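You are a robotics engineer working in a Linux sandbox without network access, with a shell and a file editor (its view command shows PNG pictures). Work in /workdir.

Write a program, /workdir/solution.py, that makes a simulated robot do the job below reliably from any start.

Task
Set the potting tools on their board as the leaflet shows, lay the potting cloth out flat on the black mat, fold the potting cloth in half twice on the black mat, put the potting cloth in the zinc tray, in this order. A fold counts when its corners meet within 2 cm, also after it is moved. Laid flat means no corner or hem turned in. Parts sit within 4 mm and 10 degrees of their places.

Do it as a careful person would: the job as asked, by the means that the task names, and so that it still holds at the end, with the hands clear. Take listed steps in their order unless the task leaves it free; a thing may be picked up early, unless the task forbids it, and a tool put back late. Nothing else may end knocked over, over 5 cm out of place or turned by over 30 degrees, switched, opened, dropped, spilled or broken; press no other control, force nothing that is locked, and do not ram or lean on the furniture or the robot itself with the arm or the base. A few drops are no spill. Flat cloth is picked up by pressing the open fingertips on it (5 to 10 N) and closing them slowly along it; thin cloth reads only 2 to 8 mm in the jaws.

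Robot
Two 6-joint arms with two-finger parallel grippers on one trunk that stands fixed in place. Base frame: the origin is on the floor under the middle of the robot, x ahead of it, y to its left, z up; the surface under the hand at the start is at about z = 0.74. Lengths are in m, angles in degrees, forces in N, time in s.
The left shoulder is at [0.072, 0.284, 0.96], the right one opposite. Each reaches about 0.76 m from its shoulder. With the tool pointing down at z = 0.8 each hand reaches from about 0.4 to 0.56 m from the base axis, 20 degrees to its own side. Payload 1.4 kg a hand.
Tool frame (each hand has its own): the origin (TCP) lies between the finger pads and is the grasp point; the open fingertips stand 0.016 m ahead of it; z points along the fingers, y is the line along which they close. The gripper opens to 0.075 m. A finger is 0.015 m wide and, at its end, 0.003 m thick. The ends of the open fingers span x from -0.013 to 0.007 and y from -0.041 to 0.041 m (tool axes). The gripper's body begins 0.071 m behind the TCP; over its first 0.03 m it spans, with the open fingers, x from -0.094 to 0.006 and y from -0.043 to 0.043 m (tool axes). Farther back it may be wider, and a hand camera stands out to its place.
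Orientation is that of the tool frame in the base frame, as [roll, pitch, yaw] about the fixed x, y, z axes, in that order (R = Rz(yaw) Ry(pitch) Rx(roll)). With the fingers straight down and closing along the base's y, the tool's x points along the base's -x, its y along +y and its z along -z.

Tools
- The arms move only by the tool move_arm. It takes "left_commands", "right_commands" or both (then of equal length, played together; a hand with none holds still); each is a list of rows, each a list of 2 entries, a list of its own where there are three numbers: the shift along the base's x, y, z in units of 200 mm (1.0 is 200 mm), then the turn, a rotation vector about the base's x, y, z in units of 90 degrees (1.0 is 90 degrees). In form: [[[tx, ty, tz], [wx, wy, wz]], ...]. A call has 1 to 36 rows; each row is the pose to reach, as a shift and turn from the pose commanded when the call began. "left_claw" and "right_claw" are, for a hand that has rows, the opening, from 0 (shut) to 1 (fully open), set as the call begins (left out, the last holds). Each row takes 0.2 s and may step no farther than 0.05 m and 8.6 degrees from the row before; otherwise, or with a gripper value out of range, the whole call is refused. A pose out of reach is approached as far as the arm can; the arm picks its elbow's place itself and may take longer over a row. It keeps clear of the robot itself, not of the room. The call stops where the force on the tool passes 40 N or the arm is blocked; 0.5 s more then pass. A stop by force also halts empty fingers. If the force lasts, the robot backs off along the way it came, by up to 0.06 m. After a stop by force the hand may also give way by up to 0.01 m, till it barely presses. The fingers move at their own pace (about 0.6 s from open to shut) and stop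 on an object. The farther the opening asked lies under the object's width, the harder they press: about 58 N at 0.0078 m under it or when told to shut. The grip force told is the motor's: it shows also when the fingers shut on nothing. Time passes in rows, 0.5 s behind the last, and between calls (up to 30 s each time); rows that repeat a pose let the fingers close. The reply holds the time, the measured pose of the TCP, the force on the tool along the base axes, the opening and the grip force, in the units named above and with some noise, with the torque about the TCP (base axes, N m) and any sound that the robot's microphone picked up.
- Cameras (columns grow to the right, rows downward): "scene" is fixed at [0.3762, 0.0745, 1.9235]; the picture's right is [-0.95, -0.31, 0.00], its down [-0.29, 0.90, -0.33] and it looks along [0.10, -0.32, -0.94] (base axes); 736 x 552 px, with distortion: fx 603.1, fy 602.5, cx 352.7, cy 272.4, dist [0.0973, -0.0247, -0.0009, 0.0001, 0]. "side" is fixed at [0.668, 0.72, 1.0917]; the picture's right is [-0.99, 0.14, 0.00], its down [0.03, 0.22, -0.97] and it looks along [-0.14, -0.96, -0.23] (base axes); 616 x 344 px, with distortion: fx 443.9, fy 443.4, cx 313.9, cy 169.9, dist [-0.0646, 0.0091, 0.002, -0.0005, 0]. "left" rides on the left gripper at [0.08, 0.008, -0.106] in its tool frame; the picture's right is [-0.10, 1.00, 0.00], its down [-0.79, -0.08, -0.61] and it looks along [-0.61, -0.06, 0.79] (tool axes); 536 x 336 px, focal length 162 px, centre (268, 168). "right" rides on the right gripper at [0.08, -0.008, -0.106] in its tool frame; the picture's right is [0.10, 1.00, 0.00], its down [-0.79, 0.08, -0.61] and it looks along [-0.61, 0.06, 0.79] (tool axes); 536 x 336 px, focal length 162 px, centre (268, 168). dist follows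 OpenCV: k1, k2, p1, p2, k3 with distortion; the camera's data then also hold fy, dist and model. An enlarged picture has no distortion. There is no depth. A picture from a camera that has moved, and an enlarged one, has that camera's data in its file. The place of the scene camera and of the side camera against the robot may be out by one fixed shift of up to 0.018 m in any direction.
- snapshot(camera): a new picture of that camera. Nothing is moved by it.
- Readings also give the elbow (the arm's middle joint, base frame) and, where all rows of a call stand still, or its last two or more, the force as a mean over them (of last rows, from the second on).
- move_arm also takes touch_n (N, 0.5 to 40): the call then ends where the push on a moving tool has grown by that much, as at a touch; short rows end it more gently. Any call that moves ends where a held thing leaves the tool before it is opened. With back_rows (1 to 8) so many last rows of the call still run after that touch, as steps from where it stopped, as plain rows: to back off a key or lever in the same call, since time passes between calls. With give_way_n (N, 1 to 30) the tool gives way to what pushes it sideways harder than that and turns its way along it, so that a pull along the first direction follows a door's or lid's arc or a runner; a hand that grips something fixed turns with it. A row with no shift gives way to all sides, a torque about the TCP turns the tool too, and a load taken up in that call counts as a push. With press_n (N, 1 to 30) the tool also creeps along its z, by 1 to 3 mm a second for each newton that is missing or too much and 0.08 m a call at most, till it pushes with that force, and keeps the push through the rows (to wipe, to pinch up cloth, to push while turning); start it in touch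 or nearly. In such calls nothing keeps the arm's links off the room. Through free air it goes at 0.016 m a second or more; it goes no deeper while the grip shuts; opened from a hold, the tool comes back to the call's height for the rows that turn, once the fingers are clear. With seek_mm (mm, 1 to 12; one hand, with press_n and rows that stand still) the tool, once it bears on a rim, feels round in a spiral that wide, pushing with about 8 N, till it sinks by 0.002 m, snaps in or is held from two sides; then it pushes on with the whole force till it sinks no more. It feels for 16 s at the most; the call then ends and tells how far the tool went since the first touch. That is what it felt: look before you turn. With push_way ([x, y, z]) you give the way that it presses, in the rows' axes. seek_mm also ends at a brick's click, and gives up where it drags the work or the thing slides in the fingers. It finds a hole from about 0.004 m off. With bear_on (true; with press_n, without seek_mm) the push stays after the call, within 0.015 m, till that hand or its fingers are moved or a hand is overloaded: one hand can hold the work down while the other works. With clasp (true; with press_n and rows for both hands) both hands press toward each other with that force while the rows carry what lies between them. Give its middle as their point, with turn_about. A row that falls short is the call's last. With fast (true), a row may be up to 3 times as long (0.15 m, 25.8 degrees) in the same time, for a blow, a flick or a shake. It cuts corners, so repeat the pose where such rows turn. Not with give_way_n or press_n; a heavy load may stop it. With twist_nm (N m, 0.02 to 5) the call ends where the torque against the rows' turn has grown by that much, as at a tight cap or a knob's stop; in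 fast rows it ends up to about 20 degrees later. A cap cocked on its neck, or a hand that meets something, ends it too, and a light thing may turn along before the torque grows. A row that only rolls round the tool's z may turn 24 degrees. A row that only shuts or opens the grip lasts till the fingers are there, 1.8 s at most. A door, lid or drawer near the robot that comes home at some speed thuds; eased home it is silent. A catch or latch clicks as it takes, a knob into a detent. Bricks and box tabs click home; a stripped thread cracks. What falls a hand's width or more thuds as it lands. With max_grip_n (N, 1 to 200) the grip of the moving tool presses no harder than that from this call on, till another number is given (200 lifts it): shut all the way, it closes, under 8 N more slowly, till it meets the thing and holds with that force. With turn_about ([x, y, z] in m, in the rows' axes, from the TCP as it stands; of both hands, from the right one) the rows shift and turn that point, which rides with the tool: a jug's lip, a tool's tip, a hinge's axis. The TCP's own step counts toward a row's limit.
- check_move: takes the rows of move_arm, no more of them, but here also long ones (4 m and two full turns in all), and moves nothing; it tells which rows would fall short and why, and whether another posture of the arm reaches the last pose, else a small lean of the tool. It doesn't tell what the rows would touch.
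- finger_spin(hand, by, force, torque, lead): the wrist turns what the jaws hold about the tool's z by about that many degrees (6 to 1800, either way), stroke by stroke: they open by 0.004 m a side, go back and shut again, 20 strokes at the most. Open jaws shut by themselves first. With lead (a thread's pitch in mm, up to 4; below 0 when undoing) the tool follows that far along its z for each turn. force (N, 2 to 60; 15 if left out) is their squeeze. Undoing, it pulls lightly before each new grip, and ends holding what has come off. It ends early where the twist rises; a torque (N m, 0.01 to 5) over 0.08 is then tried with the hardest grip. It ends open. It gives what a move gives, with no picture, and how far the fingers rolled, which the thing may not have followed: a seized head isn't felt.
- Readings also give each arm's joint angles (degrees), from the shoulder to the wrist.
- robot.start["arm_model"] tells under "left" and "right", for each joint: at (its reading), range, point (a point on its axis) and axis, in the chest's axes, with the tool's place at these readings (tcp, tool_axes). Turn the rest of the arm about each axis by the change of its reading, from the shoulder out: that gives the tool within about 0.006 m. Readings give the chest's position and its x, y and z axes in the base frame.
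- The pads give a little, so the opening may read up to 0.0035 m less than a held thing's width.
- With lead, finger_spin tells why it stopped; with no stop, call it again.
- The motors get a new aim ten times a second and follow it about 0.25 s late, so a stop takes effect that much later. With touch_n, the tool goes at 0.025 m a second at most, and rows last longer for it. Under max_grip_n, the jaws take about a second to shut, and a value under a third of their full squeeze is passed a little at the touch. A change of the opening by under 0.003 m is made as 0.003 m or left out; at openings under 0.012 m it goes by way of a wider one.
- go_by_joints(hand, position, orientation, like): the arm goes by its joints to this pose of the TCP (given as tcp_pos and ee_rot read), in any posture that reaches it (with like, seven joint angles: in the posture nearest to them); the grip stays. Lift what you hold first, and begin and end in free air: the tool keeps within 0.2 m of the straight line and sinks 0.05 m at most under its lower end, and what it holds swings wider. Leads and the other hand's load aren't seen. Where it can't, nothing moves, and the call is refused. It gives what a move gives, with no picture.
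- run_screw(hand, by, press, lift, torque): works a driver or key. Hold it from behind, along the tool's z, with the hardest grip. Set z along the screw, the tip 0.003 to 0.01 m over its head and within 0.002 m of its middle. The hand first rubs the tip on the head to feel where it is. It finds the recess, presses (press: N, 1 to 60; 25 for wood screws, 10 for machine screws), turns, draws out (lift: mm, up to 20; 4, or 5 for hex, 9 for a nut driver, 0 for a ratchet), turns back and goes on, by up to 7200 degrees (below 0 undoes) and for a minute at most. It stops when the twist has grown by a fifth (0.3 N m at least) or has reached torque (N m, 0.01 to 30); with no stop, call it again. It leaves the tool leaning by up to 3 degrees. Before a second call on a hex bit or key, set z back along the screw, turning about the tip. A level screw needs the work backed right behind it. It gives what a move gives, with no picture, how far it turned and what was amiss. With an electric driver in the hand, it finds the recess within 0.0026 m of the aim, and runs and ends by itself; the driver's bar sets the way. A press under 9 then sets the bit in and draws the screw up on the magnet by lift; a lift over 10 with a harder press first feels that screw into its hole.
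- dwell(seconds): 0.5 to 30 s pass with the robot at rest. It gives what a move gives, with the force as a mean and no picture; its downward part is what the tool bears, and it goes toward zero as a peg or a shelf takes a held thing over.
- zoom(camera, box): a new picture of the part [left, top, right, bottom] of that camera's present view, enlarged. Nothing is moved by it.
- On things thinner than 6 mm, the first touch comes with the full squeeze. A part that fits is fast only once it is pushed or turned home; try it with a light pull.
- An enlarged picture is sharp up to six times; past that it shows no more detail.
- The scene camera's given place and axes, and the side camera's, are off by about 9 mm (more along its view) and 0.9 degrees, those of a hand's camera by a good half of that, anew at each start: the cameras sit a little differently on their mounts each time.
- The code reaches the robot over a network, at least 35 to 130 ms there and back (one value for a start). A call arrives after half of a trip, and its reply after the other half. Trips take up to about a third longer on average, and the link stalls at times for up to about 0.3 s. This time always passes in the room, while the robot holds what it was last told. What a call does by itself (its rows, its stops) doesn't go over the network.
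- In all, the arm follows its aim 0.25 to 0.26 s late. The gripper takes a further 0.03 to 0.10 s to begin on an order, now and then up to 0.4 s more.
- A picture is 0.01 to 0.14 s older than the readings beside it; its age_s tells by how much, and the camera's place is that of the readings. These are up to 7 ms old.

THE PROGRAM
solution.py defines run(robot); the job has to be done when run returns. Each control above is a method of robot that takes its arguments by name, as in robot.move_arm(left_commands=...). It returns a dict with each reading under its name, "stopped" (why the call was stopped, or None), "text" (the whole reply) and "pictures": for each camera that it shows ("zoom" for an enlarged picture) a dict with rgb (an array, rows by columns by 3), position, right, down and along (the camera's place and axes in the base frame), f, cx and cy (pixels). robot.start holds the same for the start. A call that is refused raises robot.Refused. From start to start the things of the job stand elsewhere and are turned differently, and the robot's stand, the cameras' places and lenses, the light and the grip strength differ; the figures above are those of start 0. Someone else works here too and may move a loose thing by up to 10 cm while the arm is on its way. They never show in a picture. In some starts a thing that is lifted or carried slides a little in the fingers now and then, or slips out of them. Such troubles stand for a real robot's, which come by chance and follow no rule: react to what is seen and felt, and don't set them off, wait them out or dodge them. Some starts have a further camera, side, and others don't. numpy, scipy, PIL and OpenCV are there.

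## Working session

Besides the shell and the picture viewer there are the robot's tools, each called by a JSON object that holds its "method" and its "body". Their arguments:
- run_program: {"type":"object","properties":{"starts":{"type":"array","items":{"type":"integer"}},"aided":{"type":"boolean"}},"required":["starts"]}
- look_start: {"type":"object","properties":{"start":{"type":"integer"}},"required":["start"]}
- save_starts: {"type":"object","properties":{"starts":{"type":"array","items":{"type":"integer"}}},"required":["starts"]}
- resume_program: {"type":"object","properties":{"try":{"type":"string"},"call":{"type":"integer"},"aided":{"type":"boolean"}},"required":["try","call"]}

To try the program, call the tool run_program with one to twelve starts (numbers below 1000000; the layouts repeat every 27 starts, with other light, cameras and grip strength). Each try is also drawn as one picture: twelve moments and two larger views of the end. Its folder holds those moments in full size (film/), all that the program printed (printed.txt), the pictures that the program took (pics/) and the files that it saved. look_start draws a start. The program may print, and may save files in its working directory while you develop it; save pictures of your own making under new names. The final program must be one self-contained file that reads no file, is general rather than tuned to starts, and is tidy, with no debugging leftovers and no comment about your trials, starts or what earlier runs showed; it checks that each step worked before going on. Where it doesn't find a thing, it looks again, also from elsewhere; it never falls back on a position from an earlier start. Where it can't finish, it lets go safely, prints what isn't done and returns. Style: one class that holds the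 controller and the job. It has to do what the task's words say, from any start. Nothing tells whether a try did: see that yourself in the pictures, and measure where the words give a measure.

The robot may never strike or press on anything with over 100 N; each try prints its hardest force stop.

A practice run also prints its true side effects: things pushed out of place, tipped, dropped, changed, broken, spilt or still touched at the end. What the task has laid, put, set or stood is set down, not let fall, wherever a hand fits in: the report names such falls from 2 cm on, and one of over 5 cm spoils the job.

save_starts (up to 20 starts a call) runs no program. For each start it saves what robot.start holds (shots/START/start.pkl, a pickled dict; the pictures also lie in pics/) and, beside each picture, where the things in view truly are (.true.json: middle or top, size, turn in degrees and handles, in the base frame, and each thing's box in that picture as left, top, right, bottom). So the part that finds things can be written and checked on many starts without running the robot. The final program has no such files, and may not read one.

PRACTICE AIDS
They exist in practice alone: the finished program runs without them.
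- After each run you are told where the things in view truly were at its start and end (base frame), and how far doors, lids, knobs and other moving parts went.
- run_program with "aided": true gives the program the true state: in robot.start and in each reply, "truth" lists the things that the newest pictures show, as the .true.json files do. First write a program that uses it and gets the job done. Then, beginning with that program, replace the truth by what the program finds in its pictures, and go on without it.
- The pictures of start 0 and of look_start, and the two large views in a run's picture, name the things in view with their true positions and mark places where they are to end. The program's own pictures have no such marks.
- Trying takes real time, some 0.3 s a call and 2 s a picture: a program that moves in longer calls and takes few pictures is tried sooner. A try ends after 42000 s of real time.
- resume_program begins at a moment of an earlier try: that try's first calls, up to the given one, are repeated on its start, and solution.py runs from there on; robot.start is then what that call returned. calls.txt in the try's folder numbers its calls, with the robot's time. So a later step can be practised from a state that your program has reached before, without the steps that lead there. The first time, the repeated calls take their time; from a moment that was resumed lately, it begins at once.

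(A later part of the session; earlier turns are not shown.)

View /workdir/runs/093_start221/film.png

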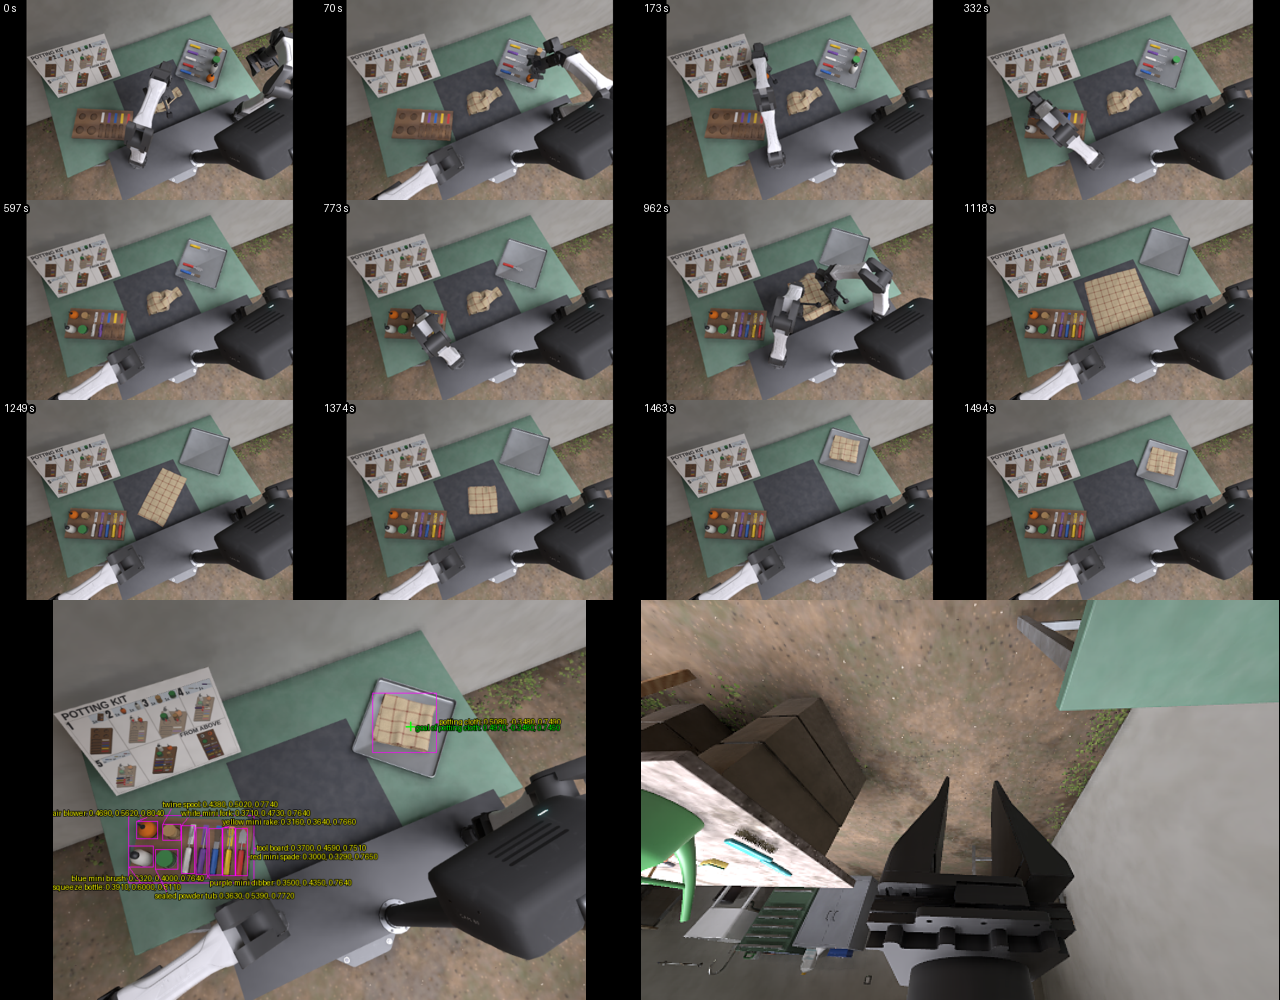

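```bash
cd /workdir && cat mk.sh; cat exp/u1.py exp/p1.py exp/ilib.py; ls exp; cat src/q_fold.py
```

```text
#!/bin/bash
cd /workdir; cat src/[a-y]_*.py exp/devhead.py $(for n in "$@"; do echo exp/$n.py; done) > solution.py
def dev_hang(j): pass
def dev_laid(j): pass
def dev_scoop(j,h): pass
def dev_ridge(j,*a): log('   gaps',[j.gap(h) for h in HANDS])
def dev_stage(j,name,arg=None):
    j.stage=(name,arg);d={k:v for k,v in vars(j).items() if k not in ('robot','reading','sightings') and not callable(v)}
    d['_n']=j.robot.n;d['_pos']=(j.reading['clock'],j.reading['left_tcp_pos'],j.reading['right_tcp_pos'])
    pickle.dump(d,open('ck_%d.pkl'%j.robot.n,'wb'));log('CHECKPOINT',name,'call',j.robot.n,'clock',j.reading['clock'])
def run(robot):
    j=PottingJob(Counted(robot));j.keep=0;j.robot._cap[0]=1e9
    undone=j.perform();log('UNDONE',undone,j.reading['clock'])
    print("Not done: " + "; ".join(undone) if undone else "The job is done.")
_stage=dev_stage
def dev_stage(j,name,arg=None):
    _stage(j,name,arg)
    if name=='items' and not hasattr(j,'t_items'): j.t_items=j.reading['clock'];j.robot._cap[0]=max(min(j.t_items+1850,2650),j.t_items+1200)
    if name=='fold1' and not getattr(j,'once',0): j.once=1;j.robot._cap[0]=max(j.robot._cap[0],j.reading['clock']+550)
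def may_redo(j): return False and not hasattr(j,'redone') and j.robot._cap[0]-j.reading['clock']>600
def dev_redo(j):
    if may_redo(j) and int(j.reading['clock']*10)%4==0 and abs(wrap(4*heading(j.mat[:,0])))<1.5: j.redone=1;log('FORCED REDO from mat');return True
_stow=PottingJob.stow_cloth
def stow(j,*a):
    r=_stow(j,*a);log('STOWED',r,pairs(j))
    if r and may_redo(j): j.redone=1;log('FORCED REDO from tray');return False
    return r
PottingJob.stow_cloth=stow
_attempt=PottingJob.attempt
def attempt(j,step):
    for _ in range(3):
        try: return _attempt(j,step)
        except TimeoutError: raise
        except Exception: log('BUG',traceback.format_exc()[-900:]);j.leave_off()
PottingJob.attempt=attempt
def run(robot):
    j=PottingJob(Counted(robot));j.keep=0;j.robot._cap[0]=1500
    log('UNDONE',guarded(j.perform));guarded(dev_done,j)
NAMES={'air blower':'air blower','squeeze bottle':'squeeze bottle','twine spool':'twine spool','powder tub':'sealed powder tub','white fork':'white mini fork','purple dibber':'purple mini dibber','blue brush':'blue mini brush','yellow rake':'yellow mini rake','red spade':'red mini spade'}
def true_item(it,t):
    x=t[NAMES[it.name]];T=flat_pose(*x['centre'],math.radians(x['yaw']))
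    return shifted(T,[0,0,it.rest-x['size'][2]/2]) if it.upright else flat_pose(*x['centre'][:2],x['foot_top_z'][0]+.009,math.radians(x['yaw']))@pose(p=[.039-x['size'][0]/2,0,0])
def dev_miss(j,it,P):
    t=getattr(j.robot,'truth',{})
    if P is None or NAMES[it.name] not in t: return ''
    T=true_item(it,t);return 'err %s %.0f tilt %s'%(np.round((P-T)[:3,3]*1e3).astype(int),math.degrees(wrap(heading(P[:,0])-heading(T[:,0]))),t[NAMES[it.name]].get('tilt'))
def dev_seat(j,it):
    t=getattr(j.robot,'truth',{})
    if 'tool board' not in t or NAMES[it.name] not in t: return ''
    b=t['tool board'];M=inverse(flat_pose(*b['centre'][:2],BOARD_Z,math.radians(b['yaw']))@it.seat)@true_item(it,t)
    return 'TRUE %s %.0f tilt %s'%(np.round(M[:3,3]*1e3,1),math.degrees(heading(M[:,0])),t[NAMES[it.name]].get('tilt'))
def dev_move(m): return '%s %s cost %.1f lean %.0f h %.3f to %s'%(m.hand,'seat' if m.final else 'relay',m.cost,math.degrees(math.asin(-m.grasp[2,0])),max(T[2,3] for T in m.way),m.target[:2,3].round(2))
PICS=[]
def dev_pic(j,kind,cam,it,P):
    if not getattr(j,'keep',0): return
    d=slim(cam);d['rgb']=cv2.imencode('.png',cam.rgb)[1];d['covered']=np.packbits(cam.covered)
    pickle.dump(dict(kind=kind,cam=d,item=it.name,P=P,truth=dict(j.robot.truth),board=j.board,poses=dict(j.poses),gains=j.gains,tools={h:j.where(h) for h in HANDS}),open('p_%03d_%s.pkl'%(len(PICS),kind),'wb'));PICS.append(kind)
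def dev_area(j,cam,it,places,best):
    if it.name in j.handled and best: k=getattr(j,'keep',0);j.keep=1;dev_pic(j,'area',cam,it,best.pose);j.keep=k
base.py
c0.py
c1.py
c2.py
c3.py
c4.py
c5.py
c6.py
c7.py
cal2.py
calib.py
clib.py
d1.py
d2.py
d3.py
devhead.py
e1.py
e2.py
e3.py
e4.py
e5.py
fric.py
g2.py
geo.py
i1.py
i2.py
ilib.py
k1.py
m1.py
p1.py
p2.py
p3.py
plib.py
q1.py
q10.py
q2.py
q3.py
q4.py
q5.py
q6.py
q7.py
q8.py
q9.py
qlib.py
r1.py
r2.py
r3.py
s1.py
s2.py
s3.py
s4.py
s5.py
s6.py
slib.py
t1.py
tlib.py
u1.py

    # ------------------------------------------------------------ folding

    def footprint_costs(self, ground, middles, u, half):
        """How unfit the mat is for a rectangle of cloth at these middles, with its first half size along u."""
        shape = box_grid((0, 0), half, 0.02)[:, :2] @ np.array([u, across(u)])
        return map_value(ground, ground.cost, np.asarray(middles)[..., None, :] + shape).mean(-1)

    def crease_grips(self, view, corners, sides, insets):
        """The ways for two hands to pinch a crease that runs from the middle of one of these sides to the opposite one."""
        halves, grips = (corners + np.roll(corners, -1, 0)) / 2, []
        for k in sides:
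            u = unit(halves[k] - halves[k - 2])
            left, right = inset_point(view, halves[k], -u, insets[k]), inset_point(view, halves[k - 2], u, insets[k - 2])
            poses, cost = self.pinch_pair({"left": left, "right": right}, dict.fromkeys(HANDS, heading(across(u))), FOLD_GAP)
            grips.append(NS(u=u, middle=(left + right) / 2, reach=norm(left - right) / 2, poses=poses, cost=cost, inner={}))
        return [grip for grip in grips if grip.cost < 50]

    def first_grips(self, view):
        return self.crease_grips(view, hem_corners(view), range(4), [HEM_INSET] * 4)

    def strip_grips(self, view, strip):
        """The ways to pinch the strip across its middle, each with the inner pinch that the hand at the open edge makes first."""
        grips, rest = self.crease_grips(view, strip.corners, (0, 2), (HEM_INSET, 0.0, RIDGE_INSET, 0.0)), RIDGE_INSET - OPEN_INSET
        for grip in grips:
            hand = min(HANDS, key=lambda h: SIDE[h] * grip.u @ strip.facing)
            grip.inner, grip.middle, grip.reach = {hand: grip.poses[hand]}, grip.middle + SIDE[hand] * grip.u * rest / 2, grip.reach + rest / 2
            T, cost = self.pinch_options(hand, grip.middle + SIDE[hand] * grip.u * grip.reach, heading(across(grip.u)), RIDGE_GAP, 0.0)
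            cost += (50 * (T[:, :3, 1] @ grip.poses[hand][:3, 1] < 0)
                     + 2 * crowding(self.arms_apart({hand: T, OTHER[hand]: grip.poses[OTHER[hand]][None]}, FOLD_GAP)))
            grip.poses[hand], grip.cost = T[cost.argmin()], 0.3 * grip.cost + cost.min()
        return [grip for grip in grips if grip.cost < 50]

    def fold_places(self, grips, run, sequel):
        """Where cloth that hangs from its crease may be laid after such a run, best first; sequel(way) rates the way that the crease comes to face."""
        ground, middles, places = self.ground_costs(), box_grid(self.mat[:2, 3], (0.14, 0.14), 0.014)[:, :2], []
        for grip, side in itertools.product(grips, (1, -1)):
            way, width = side * across(grip.u), grip.reach + HEM_INSET + 0.01
            cost = (grip.cost + sequel(way) + 8 * self.footprint_costs(ground, middles, grip.u, (width, HALF_SIDE / 2 + 0.015))
                    + 0.15 * self.footprint_costs(ground, middles - way * (run - 0.1), grip.u, (width, 0.02)) + np.linalg.norm(middles - grip.middle, axis=1))
            for h in HANDS:
                end = middles + SIDE[h] * grip.u * grip.reach + way * (HALF_SIDE / 2 - RIDGE)
                last, first = (np.linalg.norm(p - SHOULDER[h][:2], axis=1) for p in (end, end - way * (run - 0.02)))
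                cost = cost + (8 * np.maximum(last - 0.5, 0) + 8 * np.maximum(first - 0.6, 0) + 8 * np.maximum(0.26 - np.minimum(last, first), 0)
                               + 15 * np.maximum(0.06 - map_value(ground, ground.room, end), 0))
            places += [NS(cost=float(cost[k]), grip=grip, way=way, middle=middles[k]) for k in np.argsort(cost)[[0, 8, 30, 80]]]
        return sorted(places, key=lambda place: place.cost)

    def plan_folds(self, grips, route, sequel, closed=(0, 0)):
        """Ways to lift the cloth by its crease and lay it down along a route, with its closed edge the higher one; best first."""
        found, (backs, heights, tilts, slants) = [], np.array([(0, HALF_SIDE + 0.032, 0, 0), *route]).T
        for place in self.fold_places(grips, backs[1], sequel):
            grip = place.grip
            middles = np.c_[place.middle + np.outer(HALF_SIDE / 2 - RIDGE - backs, place.way), MAT_Z + heights]
            middles[0, :2] = grip.middle
            arms = grip.reach * np.c_[np.outer(np.cos(slants), grip.u), np.sin(slants) * np.sign(grip.u @ closed)]
            turns = [turn(tilt * lift_to(across(place.way), 0.0)) for tilt in tilts]
            place.plans, effort = self.plan_routes(grip.poses, {h: middles + SIDE[h] * arms for h in HANDS},
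                                                   {h: [R @ grip.poses[h][:3, :3] for R in turns] for h in HANDS}, creased=True)
            place.parts = (grip.cost, place.cost, effort)  # DEV
            place.cost += 0.2 * effort
            found += [place] if effort < 50 else []
            if len(found) == 6:
                break
        return sorted(found, key=lambda place: place.cost)

    def to_tray(self):
        return unit(self.tray[:2, 3] - self.mat[:2, 3])

    def hover_for(self, grip):
        for hand, T in grip.poses.items():
            if norm(self.where(hand) - shifted(T, 0.06 * UP)) > 0.1:
                self.travel(hand, shifted(T, 0.06 * UP), FOLD_GAP, still=2)

    def corner_rise(self, corners, k):
        """How high a corner stands: seen at a slant from the nearer hand, it juts out over the hem that runs across the view."""
        hand = min(HANDS, key=lambda h: norm(self.tip(h)[:2] - corners[k]))
        sight = lift_to(corners[k], MAT_Z) - (self.where(hand) @ MOUNT[hand])[:3, 3]
        hem, out = sorted((unit(corners[k] - corners[k - i]) for i in (1, 3)), key=lambda u: u @ sight[:2])
        near = self.look_at_cloth(hand, corners[k] - 0.04 * hem - 0.015 * out, 0.08)
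        if near is None:
            return 0.0
        along, beyond = np.array([-hem, out]) @ (near.outline[plan_sample(near, near.unknown, near.outline[None])[0] == 0] - corners[k]).T
        tip, rest = along < 0.035, (along > 0.045) & (beyond > -0.03)
        dev_near(self, near, None, corners[k])  # DEV
        if min(tip.sum(), rest.sum()) < 10:
            return 0.0
        return (beyond[tip].max() - np.median(beyond[rest])) / max(out @ sight[:2] / -sight[2] - 0.4, 0.4)

    def first_folds(self, view):
        """Ways to make the first fold, best first. A corner that stands up is best drawn out flat in the lower layer, where it is held down."""
        corners, grips = hem_corners(view), self.first_grips(view)
        self.hover_for(min(grips, key=lambda grip: grip.cost))
        rises = np.array([self.corner_rise(corners, k) for k in range(4)])
        dev_rises(self, corners, rises)  # DEV
        for route in (DRAWN_FOLD, FIRST_FOLD) if rises.max() > 0.003 else (FIRST_FOLD,):
            yield from self.plan_folds(grips, route, lambda way: 150 * np.clip(rises - 0.007, 0, 0.02) @ ((corners - view.middle) @ way < 0)
                                       - 0.2 * way @ self.to_tray())

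    def second_folds(self, view, strip):
        return self.plan_folds(self.strip_grips(view, strip), SECOND_FOLD,
                               lambda way: 0.5 * way[0] - 0.3 * unit(way + strip.facing) @ self.to_tray(), strip.facing)

    def strip_places(self, middles, yaws, margin):
        """The best few of these middles for the strip's second fold, for each of the ways that it may face; with their costs."""
        ground, places = self.ground_costs(), []
        reach = np.max([np.linalg.norm(middles - SHOULDER[h][:2], axis=1) for h in HANDS], 0)
        for facing in map(direction, yaws):
            cost = (6 * self.footprint_costs(ground, middles, facing, (HALF_SIDE / 2 + 0.01, HALF_SIDE + 0.01))
                    - 0.3 * facing @ self.to_tray() + 1.5 * facing[0] ** 2 + 4 * max(facing[0] + 0.05, 0) + 5 * np.maximum(reach - 0.46, 0))
            for k in np.argsort(cost)[:25:8]:
                points = middles[k] + np.outer([HALF_SIDE / 2 - HEM_INSET, RIDGE_INSET - HALF_SIDE / 2 + margin], facing)
                grip = 0.6 * min(self.pinch_pair(dict(zip(HANDS, points[::s])), dict.fromkeys(HANDS, heading(across(facing))), FOLD_GAP)[1] for s in (1, -1))
                places.append(NS(cost=cost[k] + grip, middle=middles[k], yaw=heading(facing), grip=grip))
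        return sorted(places, key=lambda place: place.cost)

    def steer_strip(self, strip, places):
        """Draws the strip by a corner, as the first of the strokes that bring it at the least cost to a good one of these places."""
        ground, counts = self.ground_costs(), (17, 17, 49)
        origin, steps = np.r_[self.mat[:2, 3] - 0.16, heading(strip.facing) - 2.4], np.array([0.02, 0.02, 0.1])
        states = np.vstack([origin + steps * np.indices(counts).reshape(3, -1).T, [*strip.middle, heading(strip.facing)]])
        points = placed(np.array([flat_pose(x, y, 0.0, yaw) for x, y, yaw in states]), box_grid((0, 0), (HALF_SIDE / 2, HALF_SIDE), 0.06))
        lying = 0.1 * map_value(ground, ground.cost, points).mean(1) + 2.5 * np.maximum(0.02 - map_value(ground, ground.free, points).min(1), 0)
        amiss = np.min([0.15 * place.cost + 2 * np.maximum(np.abs(wrap(states[:, 2] - place.yaw)) - 0.05, 0)
                        + 4 * np.maximum(np.linalg.norm(states[:, :2] - place.middle, axis=1) - 0.02, 0)
                        for place in places if place.cost < places[0].cost + 0.5], 0)
        *tips, after = strip_pulls(states)
        reach = np.min([np.max([np.linalg.norm(p[..., :2] - SHOULDER[h][:2], axis=2) for p in tips], 0) for h in HANDS], 0)
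        effort = 0.04 + np.interp(reach, [0.58, 0.62, 0.64], [0, 0.03, 3])
        effort += sum(map_value(ground, 3 * np.maximum(0.03 - ground.room, 0) + 0.03 * ground.cost, p) for p in tips)
        cells, value = np.moveaxis((after - origin) / steps, 2, 0), lying + amiss
        for _ in range(7):
            ratings = effort + ndimage.map_coordinates(value[:-1].reshape(counts), cells, order=1, mode="nearest")
            value = lying + np.minimum(amiss, ratings.min(1))
        return any(self.draw_cloth(tips[0][-1, k, :2], (tips[1] - tips[0])[-1, k, :2]) for k in np.argsort(ratings[-1])[:25])

    def arrange_strip(self, closed):
        """Turns and straightens the strip until both hands can take it across its middle; gives the view and the strip, or None."""
        places = self.strip_places(box_grid(self.mat[:2, 3], (0.14, 0.14), 0.014)[:, :2], heading(closed) + np.radians(range(-120, 121, 10)), 0.004)
        for attempt in range(16):
            view = self.cloth_in_sight()
            strip = view and oblong(view, closed)
            if not strip or not 0.4 < view.share < 0.56:
                return None
            closed, short = strip.facing, CLOTH_SIDE + 0.003 - strip.sides[[0, 2]]
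            here, best = self.strip_places(strip.middle[None], [heading(closed)], 0.0)[0], places[0]
            flaw = max(*short, *strip.ragged[[0, 2]], 0.7 * strip.skew)
            dev_strip(self, view, strip, flaw, here, best)  # DEV
            if attempt == 15 and flaw < 0.02:
                return view, strip
            if flaw < 0.035 and (here.grip > best.grip + 1.2 or here.cost > best.cost + 0.7 + 0.03 * max(attempt - 5, 0) ** 2):
                self.steer_strip(strip, places)
            elif flaw > 0.008 + 0.0004 * attempt:
                k = 2 * int(short.argmax())
                ends = sorted(((k, k + 1), (k + 1, k)), key=lambda e: (strip.corners[e[0]] - strip.corners[e[1]]) @ (strip.middle - best.middle))
                any(self.draw_cloth(strip.corners[i] + 0.04 * unit(strip.middle - strip.corners[i]) + 0.01 * unit(strip.corners[3 - i] - strip.corners[i]),
                                    (0.015 + flaw) * unit(strip.corners[i] - strip.corners[other])) for i, other in ends)
            else:
                return view, strip
        return None

    def grip_ridge(self, hand, T):
        """Brings the parted fingers, clear of the mat, to a pose astride a ridge of cloth and shuts them; tells whether they hold two layers."""
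        self.follow({hand: [shifted(T, 0.001 * UP)]}, 0.015)
        self.settle(hand, T, 0.002, 2)
        self.work_jaws([hand], 0, 2, max_grip_n=25)
        log('   ridge', hand, self.gap(hand))  # DEV
        return TWO_LAYERS < self.gap(hand) < WAD

    def raise_ridge(self, grip):
        """Pinches the strip at its closed edge, where alone a pinch raises both layers; tells whether the hand holds it."""
        hand, = set(HANDS) - set(grip.inner)
        held = self.pinch({hand: grip.poses[hand]}, FOLD_GAP, 0.03, 0.003)
        if not held:
            self.let_go([hand], FOLD_GAP)
        return held

    def follow_ridge(self, grip):
        """Takes the raised ridge with the other hand and follows it outward to the open edge; tells whether that hand holds both layers."""
        (hand, T), = grip.inner.items()
        first = OTHER[hand]
        self.follow({hand: [shifted(T, 0.045 * UP)]}, claws={hand: RIDGE_GAP})
        self.settle(hand, shifted(T, 0.045 * UP), 0.002, 2)
        if not self.grip_ridge(hand, shifted(T, 0.005 * UP)):
            lifted = self.where(first)
            self.follow({first: [lifted, shifted(lifted, 0.025 * UP)], hand: [shifted(T, 0.005 * UP)] * 2}, 0.01, claws={hand: RIDGE_GAP})
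            self.grip_ridge(hand, shifted(T, 0.003 * UP))
            self.follow({first: [lifted]}, 0.015)
        if self.gap(hand) < TWO_LAYERS:
            return False
        self.follow({hand: [shifted(T, 0.03 * UP), shifted(T, 0.01 * UP)]}, 0.015)
        self.work_jaws([hand], 0.022)
        return self.grip_ridge(hand, shifted(grip.poses[hand], 0.007 * UP))

    def shift_under(self, hand, view, T):
        """Takes a hand over a pinching pose; gives how far the cloth lies there from where a view showed it, or None."""
        self.follow({hand: [shifted(T, 0.06 * UP)]}, still=2)
        return self.cloth_shift(hand, view, apply(T, FINGERTIP)[:2])

    def aim_fold(self, view, places):
        """Takes the hands over the crease for the first passable place and aims them by their own cameras; gives that place, or None."""
        for place in places:
            grip = place.grip
            self.hover_for(grip)
            if self.passable({h: [T, *place.plans[h]] for h, T in grip.poses.items()}):
                dev_place(self, place)  # DEV
                inner, shifts = ({h: self.shift_under(h, view, T) for h, T in poses.items()} for poses in (grip.inner, grip.poses))
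                if any(shift is None for shift in shifts.values()):
                    break
                grip.poses = {h: shifted(T, lift_to(shifts[h], 0.0)) for h, T in grip.poses.items()}
                shifts.update({h: shift for h, shift in inner.items() if shift is not None and norm(shift - shifts[h]) < 0.007})
                grip.inner = {h: shifted(T, lift_to(shifts[h], 0.0)) for h, T in grip.inner.items()}
                return place
        return None

    def fold(self, place, held):
        """Lifts the cloth, if both hands hold its crease, and lays it at a place; tells whether they held it all the way."""
        dev_ridge(self, None, place, None)  # DEV
        if not held or max(map(self.gap, HANDS)) > WAD:
            self.let_go(HANDS, FOLD_GAP)
            return False
        held = not self.follow(place.plans, 0.03, free=False) and all(map(self.holds_cloth, HANDS))
        dev_laid(self)  # DEV
        self.release_crease(HANDS)
        return held

    def release_crease(self, hands):
        """Opens a little and draws the fingers back off the crease."""
        if max(self.tip(h)[2] for h in hands) > MAT_Z + 0.03:
            return self.put_down()
        self.work_jaws(hands, 0.016)
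        back = {h: shifted(self.where(h), 0.004 * UP - 0.035 * self.where(h)[:3, 2]) for h in hands}
        return self.follow({h: [T, shifted(T, 0.05 * UP)] for h, T in back.items()}, 0.02, still=0)

    def fold_once(self):
        """Lays the cloth out flat and folds it in half; gives the way that the crease faces, or None."""
        for _ in range(4):
            view = self.lay_flat()
            if view is None:
                break
            dev_stage(self, 'flat')  # DEV
            place = self.aim_fold(view, self.first_folds(view))
            if place and self.fold(place, self.pinch(place.grip.poses, FOLD_GAP, 0.012, 0.003)):
                return place.way
        return None

    def fold_again(self, closed):
        """Folds the strip, whose crease faces this way, in half; gives the ways that both creases face, or None.

        A ridge that was raised in vain has shifted one layer on the other, so there is no second one."""
        dev_stage(self, 'fold1', closed)  # DEV
        for _ in range(3):
            view, strip = self.arrange_strip(closed) or (None, None)
            if strip is None:
                break
            dev_stage(self, 'strip', strip.facing)  # DEV
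            closed, place = strip.facing, self.aim_fold(view, self.second_folds(view, strip))
            if place and self.raise_ridge(place.grip):
                return (closed, place.way) if self.fold(place, self.follow_ridge(place.grip)) else None
        return None

    # ------------------------------------------------------------ taking the folded cloth to the tray

    def aim_packet(self, creases):
        """Turns the folded cloth until its closed corner points at the tray; gives how it lies then, or None if it is not folded."""
        for attempt in range(5):
            packet = folded_packet(self.cloth_in_sight(), creases)
            if packet is None:
                break
            swing = wrap(heading(self.tray[:2, 3] - packet.middle) - heading(sum(packet.creases)))
            dev_packet(self, packet.view, packet, swing)  # DEV
            if abs(swing) < 0.3 or attempt == 4:
                break
            swing = next((s for s in np.clip(swing, -1.4, 1.4) * np.array([1, 0.6, 0.3]) if self.draw_cloth(packet.middle, np.zeros(2), s, WIDE_GAP)), 0.0)
            creases = turned(packet.creases, 0.55 * swing)
        return packet

    def plan_tow(self, point, inward, by):
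        """How one hand, tilted toward the folded cloth, takes its crease at a point and tows it, low, over the rim into the tray.

        Where the tray is far off, the hand turns on the way and keeps to the tray's near side."""
        best = NS(cost=math.inf)
        for swing, tilt, hand in itertools.product((0.0, 0.3, -0.3, 0.6, -0.6), (0.7, 0.45, 0.15), HANDS):
            end = point + by - 0.05 * abs(swing) * unit(point + by - SHOULDER[hand][:2])
            route = [*lift_to([point + 0.04 * unit(by), end - 0.03 * unit(by)], MAT_Z + TOW_HEIGHT), lift_to(end, TRAY_Z + 0.009)]
            poses, costs = self.pinch_options(hand, point, heading(inward), TOW_GAP, 0.0, [pose(p=0.03 * UP - 0.03 * tilt * inward)],
                                              MAT_Z + 0.005 + 0.01 * tilt, tilt * np.cross(inward, UP))
            costs += 6 * abs(swing) + 7 * (0.7 - tilt) + 50 * (lowest(poses, TOW_GAP, 0.025) < MAT_Z + 0.006)
            for half in np.split(np.arange(len(poses)), 2):
                k = half[costs[half].argmin()]
                if costs[k] < min(best.cost, 50):
                    axes = [turn(s * swing * UP) @ poses[k, :3, :3] for s in (0, 1, 1)]
                    plans, cost = self.plan_routes({hand: poses[k]}, {hand: route}, {hand: axes}, creased=True)
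                    if cost < 50 and costs[k] + 0.2 * cost < best.cost:
                        best = NS(cost=costs[k] + 0.2 * cost, hand=hand, pose=poses[k], plans=plans, run=0.025 * tilt, swing=swing)
        return best

    def scoop(self, hand, T, inward, run):
        """Slides the parted fingers this far inward round a crease and shuts them: higher if they stick on the mat, deeper if they miss a layer."""
        for least in (0.004, 0.0035, TWO_LAYERS):
            before = shifted(T, -run * inward)
            self.work_jaws([hand], TOW_GAP)
            if any(self.follow({hand: [station]}, step) or self.settle(hand, station, 0.002, 2) > 0.012
                   for station, step in ((shifted(before, 0.025 * UP), 0.02), (before, 0.012), (T, 0.005))):
                log('   tow stuck')  # DEV
                T = shifted(T, 0.003 * UP)
                continue
            self.work_jaws([hand], 0, 2, max_grip_n=25)
            if self.gap(hand) > WAD:
                self.settle(hand, shifted(T, 0.003 * UP), 0.001, 2)
                self.work_jaws([hand], 0, 2, max_grip_n=25)
            log('   tow grip', self.gap(hand), np.round((self.tip(hand) - apply(T, FINGERTIP)) * 1e3, 1)); dev_scoop(self, hand)  # DEV
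            if self.gap(hand) > least:
                break
            T = shifted(T, 0.005 * inward - (0.002 if self.gap(hand) < TWO_LAYERS else 0.0005) * UP)

    def tow(self, packet, aside, attempt):
        """Takes the folded cloth this far from its closed corner and tows it into the tray; gives the ways that its creases face then, or None.

        The first attempts leave off sooner where the hand's camera or the jaws raise a doubt."""
        k = int((packet.corners[1] - packet.corners[0]) @ packet.creases[0] > 0)
        apex, along, back = packet.corners[k], packet.corners[1 - k] - packet.corners[k], packet.corners[3 - k] - packet.corners[k]
        point = apex + unit(back) * np.clip(norm(back) - HALF_SIDE + RIDGE - 0.008, 0.004, 0.012) + aside * unit(along)
        by, inward = self.tray[:2, 3] - packet.middle, lift_to(unit(across(along) * (across(along) @ back)), 0.0)
        plan = self.plan_tow(point, inward, by + 0.015 * unit(by))
        log('   tow', plan.cost, plan.cost < 50 and (plan.hand, plan.run), 'size', packet.sides)  # DEV
        if plan.cost >= 50:
            self.draw_cloth(apex + 0.07 * unit(packet.middle - apex), 0.09 * unit(unit(by) * (norm(by) > 0.4) + 0.5 * unit(-apex)), gap=RIDGE_GAP)
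            return None
        hand = plan.hand
        self.travel(hand, shifted(plan.pose, 0.05 * UP), RIDGE_GAP, still=2)
        shift = self.cloth_shift(hand, packet.view, point)
        if shift is None and attempt == 0:
            return None
        self.scoop(hand, plan.pose if shift is None else shifted(plan.pose, lift_to(shift / 2, 0.0)), inward, plan.run)
        if not (TWO_LAYERS if attempt < 4 else ONE_LAYER) < self.gap(hand) < WAD:
            self.let_go([hand], RIDGE_GAP)
            return None
        self.follow(plan.plans, 0.025, free=False)
        dev_laid(self)  # DEV
        held = self.holds_cloth(hand)
        self.release_crease([hand])
        return turned(packet.creases, plan.swing * held)

    def settle_in_tray(self, creases):
        """Slides the folded cloth off the tray's rim, square into its middle; gives how it lies once it is inside, or None."""
        for attempt in range(4):
            self.park()
            self.track_furniture(self.picture("scene"))
            packet = folded_packet(self.look_at_cloth("scene", self.tray[:2, 3], 0.3), creases)
            if packet is None:
                break
            margin = (TRAY_HALF - np.abs(apply(inverse(self.tray), lift_to(packet.view.outline, TRAY_Z))[:, :2])).min()
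            dev_tray(self, packet, margin)  # DEV
            if margin > (0.026, 0.016, 0.008, 0.004)[attempt]:
                return packet
            if attempt == 3 or norm(packet.middle - self.tray[:2, 3]) > 0.11:
                break
            swing = 0.8 * ((heading(self.tray[:, 0]) - heading(packet.facing) + math.pi / 4) % (math.pi / 2) - math.pi / 4)
            self.draw_cloth(packet.middle, self.tray[:2, 3] - packet.middle, swing, WIDE_GAP, TRAY_Z + 0.002)
            creases = turned(packet.creases, 0.55 * swing)
        return None

    def stow_cloth(self, creases, slip):
        """Brings the folded cloth, whose creases face these ways, into the tray; tells whether it lies there with no more slip than this."""
        dev_stage(self, 'fold2', creases)  # DEV
        if dev_redo(self): return False  # DEV
        for attempt, aside in enumerate((0.03, 0.03, 0.03, 0.045, 0.06, 0.03, 0.045)):
            packet = self.aim_packet(creases)
            if packet is None or (attempt == 0 and packet.slip > slip):
                break
            creases = self.tow(packet, aside, attempt)
            stowed, creases = creases and self.settle_in_tray(creases), creases or packet.creases
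            if stowed:
                return stowed.slip <= slip
        return False
```

```bash
cd /workdir && cat exp/devhead.py | head -40; grep -n "class Counted" -A22 exp/*.py | head -40; grep -n "def guarded" -A8 exp/*.py | head -12; cat > exp/v1.py <<'EOF'
def run(robot):
    j=PottingJob(Counted(robot));j.keep=1;j.robot._cap[0]=335
    log('UNDONE',guarded(j.perform))
EOF
./mk.sh clib ilib plib v1 && python -c "exec(open('solution.py').read())" && echo ok
```

```text
import pickle, time, glob, os
from PIL import Image
np.set_printoptions(precision=3, suppress=True, linewidth=200)
LOG = open('dev.txt', 'w')
def log(*a):
    print(*a, file=LOG); LOG.flush()
def slim(cam):
    return {k: v for k, v in vars(cam).items() if k not in ('image', 'tones', 'maps')}
def things(r):
    return {t['name']: t for t in r['truth']}
class Counted:
    def __init__(s, robot):
        s._cap = [3200]; s._r = robot; s.start = robot.start; s.Refused = robot.Refused; s.n = 0; s.real = {}; s.truth = {t['name']: t for t in robot.start.get('truth', [])}
    def __getattr__(s, k):
        f = getattr(s._r, k)
        def g(**a):
            s.n += 1
            t0 = time.time(); r = f(**a); key = k + ('P' if 'press_n' in a else ''); s.real[key] = s.real.get(key, 0) + time.time() - t0
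            if r.get('clock',0)>getattr(s,'_cap',[1e9])[0]: s._cap[0]+=60;raise TimeoutError
            if r.get('truth'): s.truth.update({t['name']: t for t in r['truth']})
            if r.get('stopped'): log('   [stop]', s.n, r['stopped'][:70])
            if 'short' in r.get('text',''): i=r['text'].index('short');log('   [short]',s.n,r['text'][max(0,i-80):i+120].replace('\n',' '))
            return r
        return g
def ck_key(r): return 'ck_%.1f_%.3f_%.3f' % (r['clock'], r['left_tcp_pos'][0], r['right_tcp_pos'][1])
def checkpoint(j, name=''):
    j.reading = j.robot.dwell(seconds=0.5)
    d = {k: v for k, v in vars(j).items() if k not in ('robot', 'reading', 'sightings')}
    d['_n'] = j.robot.n; d['_pos'] = (j.reading['clock'], j.reading['left_tcp_pos'], j.reading['right_tcp_pos'])
    pickle.dump(d, open('ck_%d.pkl' % j.robot.n, 'wb')); log('CHECKPOINT', name, 'call', j.robot.n, 'clock', j.reading['clock'])
def restore(robot):
    r = robot.start; best = None
    for f in sorted(glob.glob('/workdir/runs/*/ck_*.pkl'))[::-1][:400]:
        d = pickle.load(open(f, 'rb')); c, l, rr = d['_pos']
        e = abs(c - r['clock']) * .01 + norm(np.subtract(l, r['left_tcp_pos'])) + norm(np.subtract(rr, r['right_tcp_pos']))
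        if best is None or e < best[0]: best = (e, d, f)
        if e < 3e-4: break
    log('restored', best[2], best[0])
exp/devhead.py:13:class Counted:
exp/devhead.py-14-    def __init__(s, robot):
exp/devhead.py-15-        s._cap = [3200]; s._r = robot; s.start = robot.start; s.Refused = robot.Refused; s.n = 0; s.real = {}; s.truth = {t['name']: t for t in robot.start.get('truth', [])}
exp/devhead.py-16-    def __getattr__(s, k):
exp/devhead.py-17-        f = getattr(s._r, k)
exp/devhead.py-18-        def g(**a):
exp/devhead.py-19-            s.n += 1
exp/devhead.py-20-            t0 = time.time(); r = f(**a); key = k + ('P' if 'press_n' in a else ''); s.real[key] = s.real.get(key, 0) + time.time() - t0
exp/devhead.py-21-            if r.get('clock',0)>getattr(s,'_cap',[1e9])[0]: s._cap[0]+=60;raise TimeoutError
exp/devhead.py-22-            if r.get('truth'): s.truth.update({t['name']: t for t in r['truth']})
exp/devhead.py-23-            if r.get('stopped'): log('   [stop]', s.n, r['stopped'][:70])
exp/devhead.py-24-            if 'short' in r.get('text',''): i=r['text'].index('short');log('   [short]',s.n,r['text'][max(0,i-80):i+120].replace('\n',' '))
exp/devhead.py-25-            return r
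exp/devhead.py-26-        return g
exp/devhead.py-27-def ck_key(r): return 'ck_%.1f_%.3f_%.3f' % (r['clock'], r['left_tcp_pos'][0], r['right_tcp_pos'][1])
exp/devhead.py-28-def checkpoint(j, name=''):
exp/devhead.py-29-    j.reading = j.robot.dwell(seconds=0.5)
exp/devhead.py-30-    d = {k: v for k, v in vars(j).items() if k not in ('robot', 'reading', 'sightings')}
exp/devhead.py-31-    d['_n'] = j.robot.n; d['_pos'] = (j.reading['clock'], j.reading['left_tcp_pos'], j.reading['right_tcp_pos'])
exp/devhead.py-32-    pickle.dump(d, open('ck_%d.pkl' % j.robot.n, 'wb')); log('CHECKPOINT', name, 'call', j.robot.n, 'clock', j.reading['clock'])
exp/devhead.py-33-def restore(robot):
exp/devhead.py-34-    r = robot.start; best = None
exp/devhead.py-35-    for f in sorted(glob.glob('/workdir/runs/*/ck_*.pkl'))[::-1][:400]:
exp/plib.py:36:def guarded(f,*a):
exp/plib.py-37-    try: return f(*a)
exp/plib.py-38-    except Exception: log('CRASH',traceback.format_exc()[-900:])
exp/plib.py-39-def dev_strip(j,v,s,flaw,here,best): log('STRIP',keepv(j,v,'strip'),'share %.3f flaw %.0f'%(v.share,flaw*1e3),*[np.round(x*1e3).astype(int).tolist() for x in (s.sides,s.ragged,s.skew)],'facing %d here %.1f/%.1f best %.1f/%.1f swing %d by %s'%(np.degrees(heading(s.facing)),here.cost,here.grip,best.cost,best.grip,np.degrees(wrap(best.yaw-here.yaw)),best.middle-s.middle),pairs(j))
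exp/plib.py-40-def dev_tray(j,P,m): v=P.view;log('TRAYED',keepv(j,v,'tray'),'share %.3f margin %.0f slip %.0f'%(v.share,m*1e3,P.slip*1e3),pairs(j),'t %.0f n %d'%(j.reading['clock'],j.robot.n))
exp/plib.py-41-def dev_packet(j,v,P,swing): log('PACKET',keepv(j,v,'packet'),'share %.3f'%v.share,np.round(P.sides*1e3).astype(int).tolist(),'swing %d slip %.0f'%(np.degrees(swing),P.slip*1e3),pairs(j))
exp/plib.py-42-def tray_name(j): return 'zinc tray' if 'zinc tray' in j.robot.truth else 'kit tray'
exp/plib.py-43-def dev_stage(j,name,arg=None):
exp/plib.py-44-    j.stage=(name,arg)
ok
```

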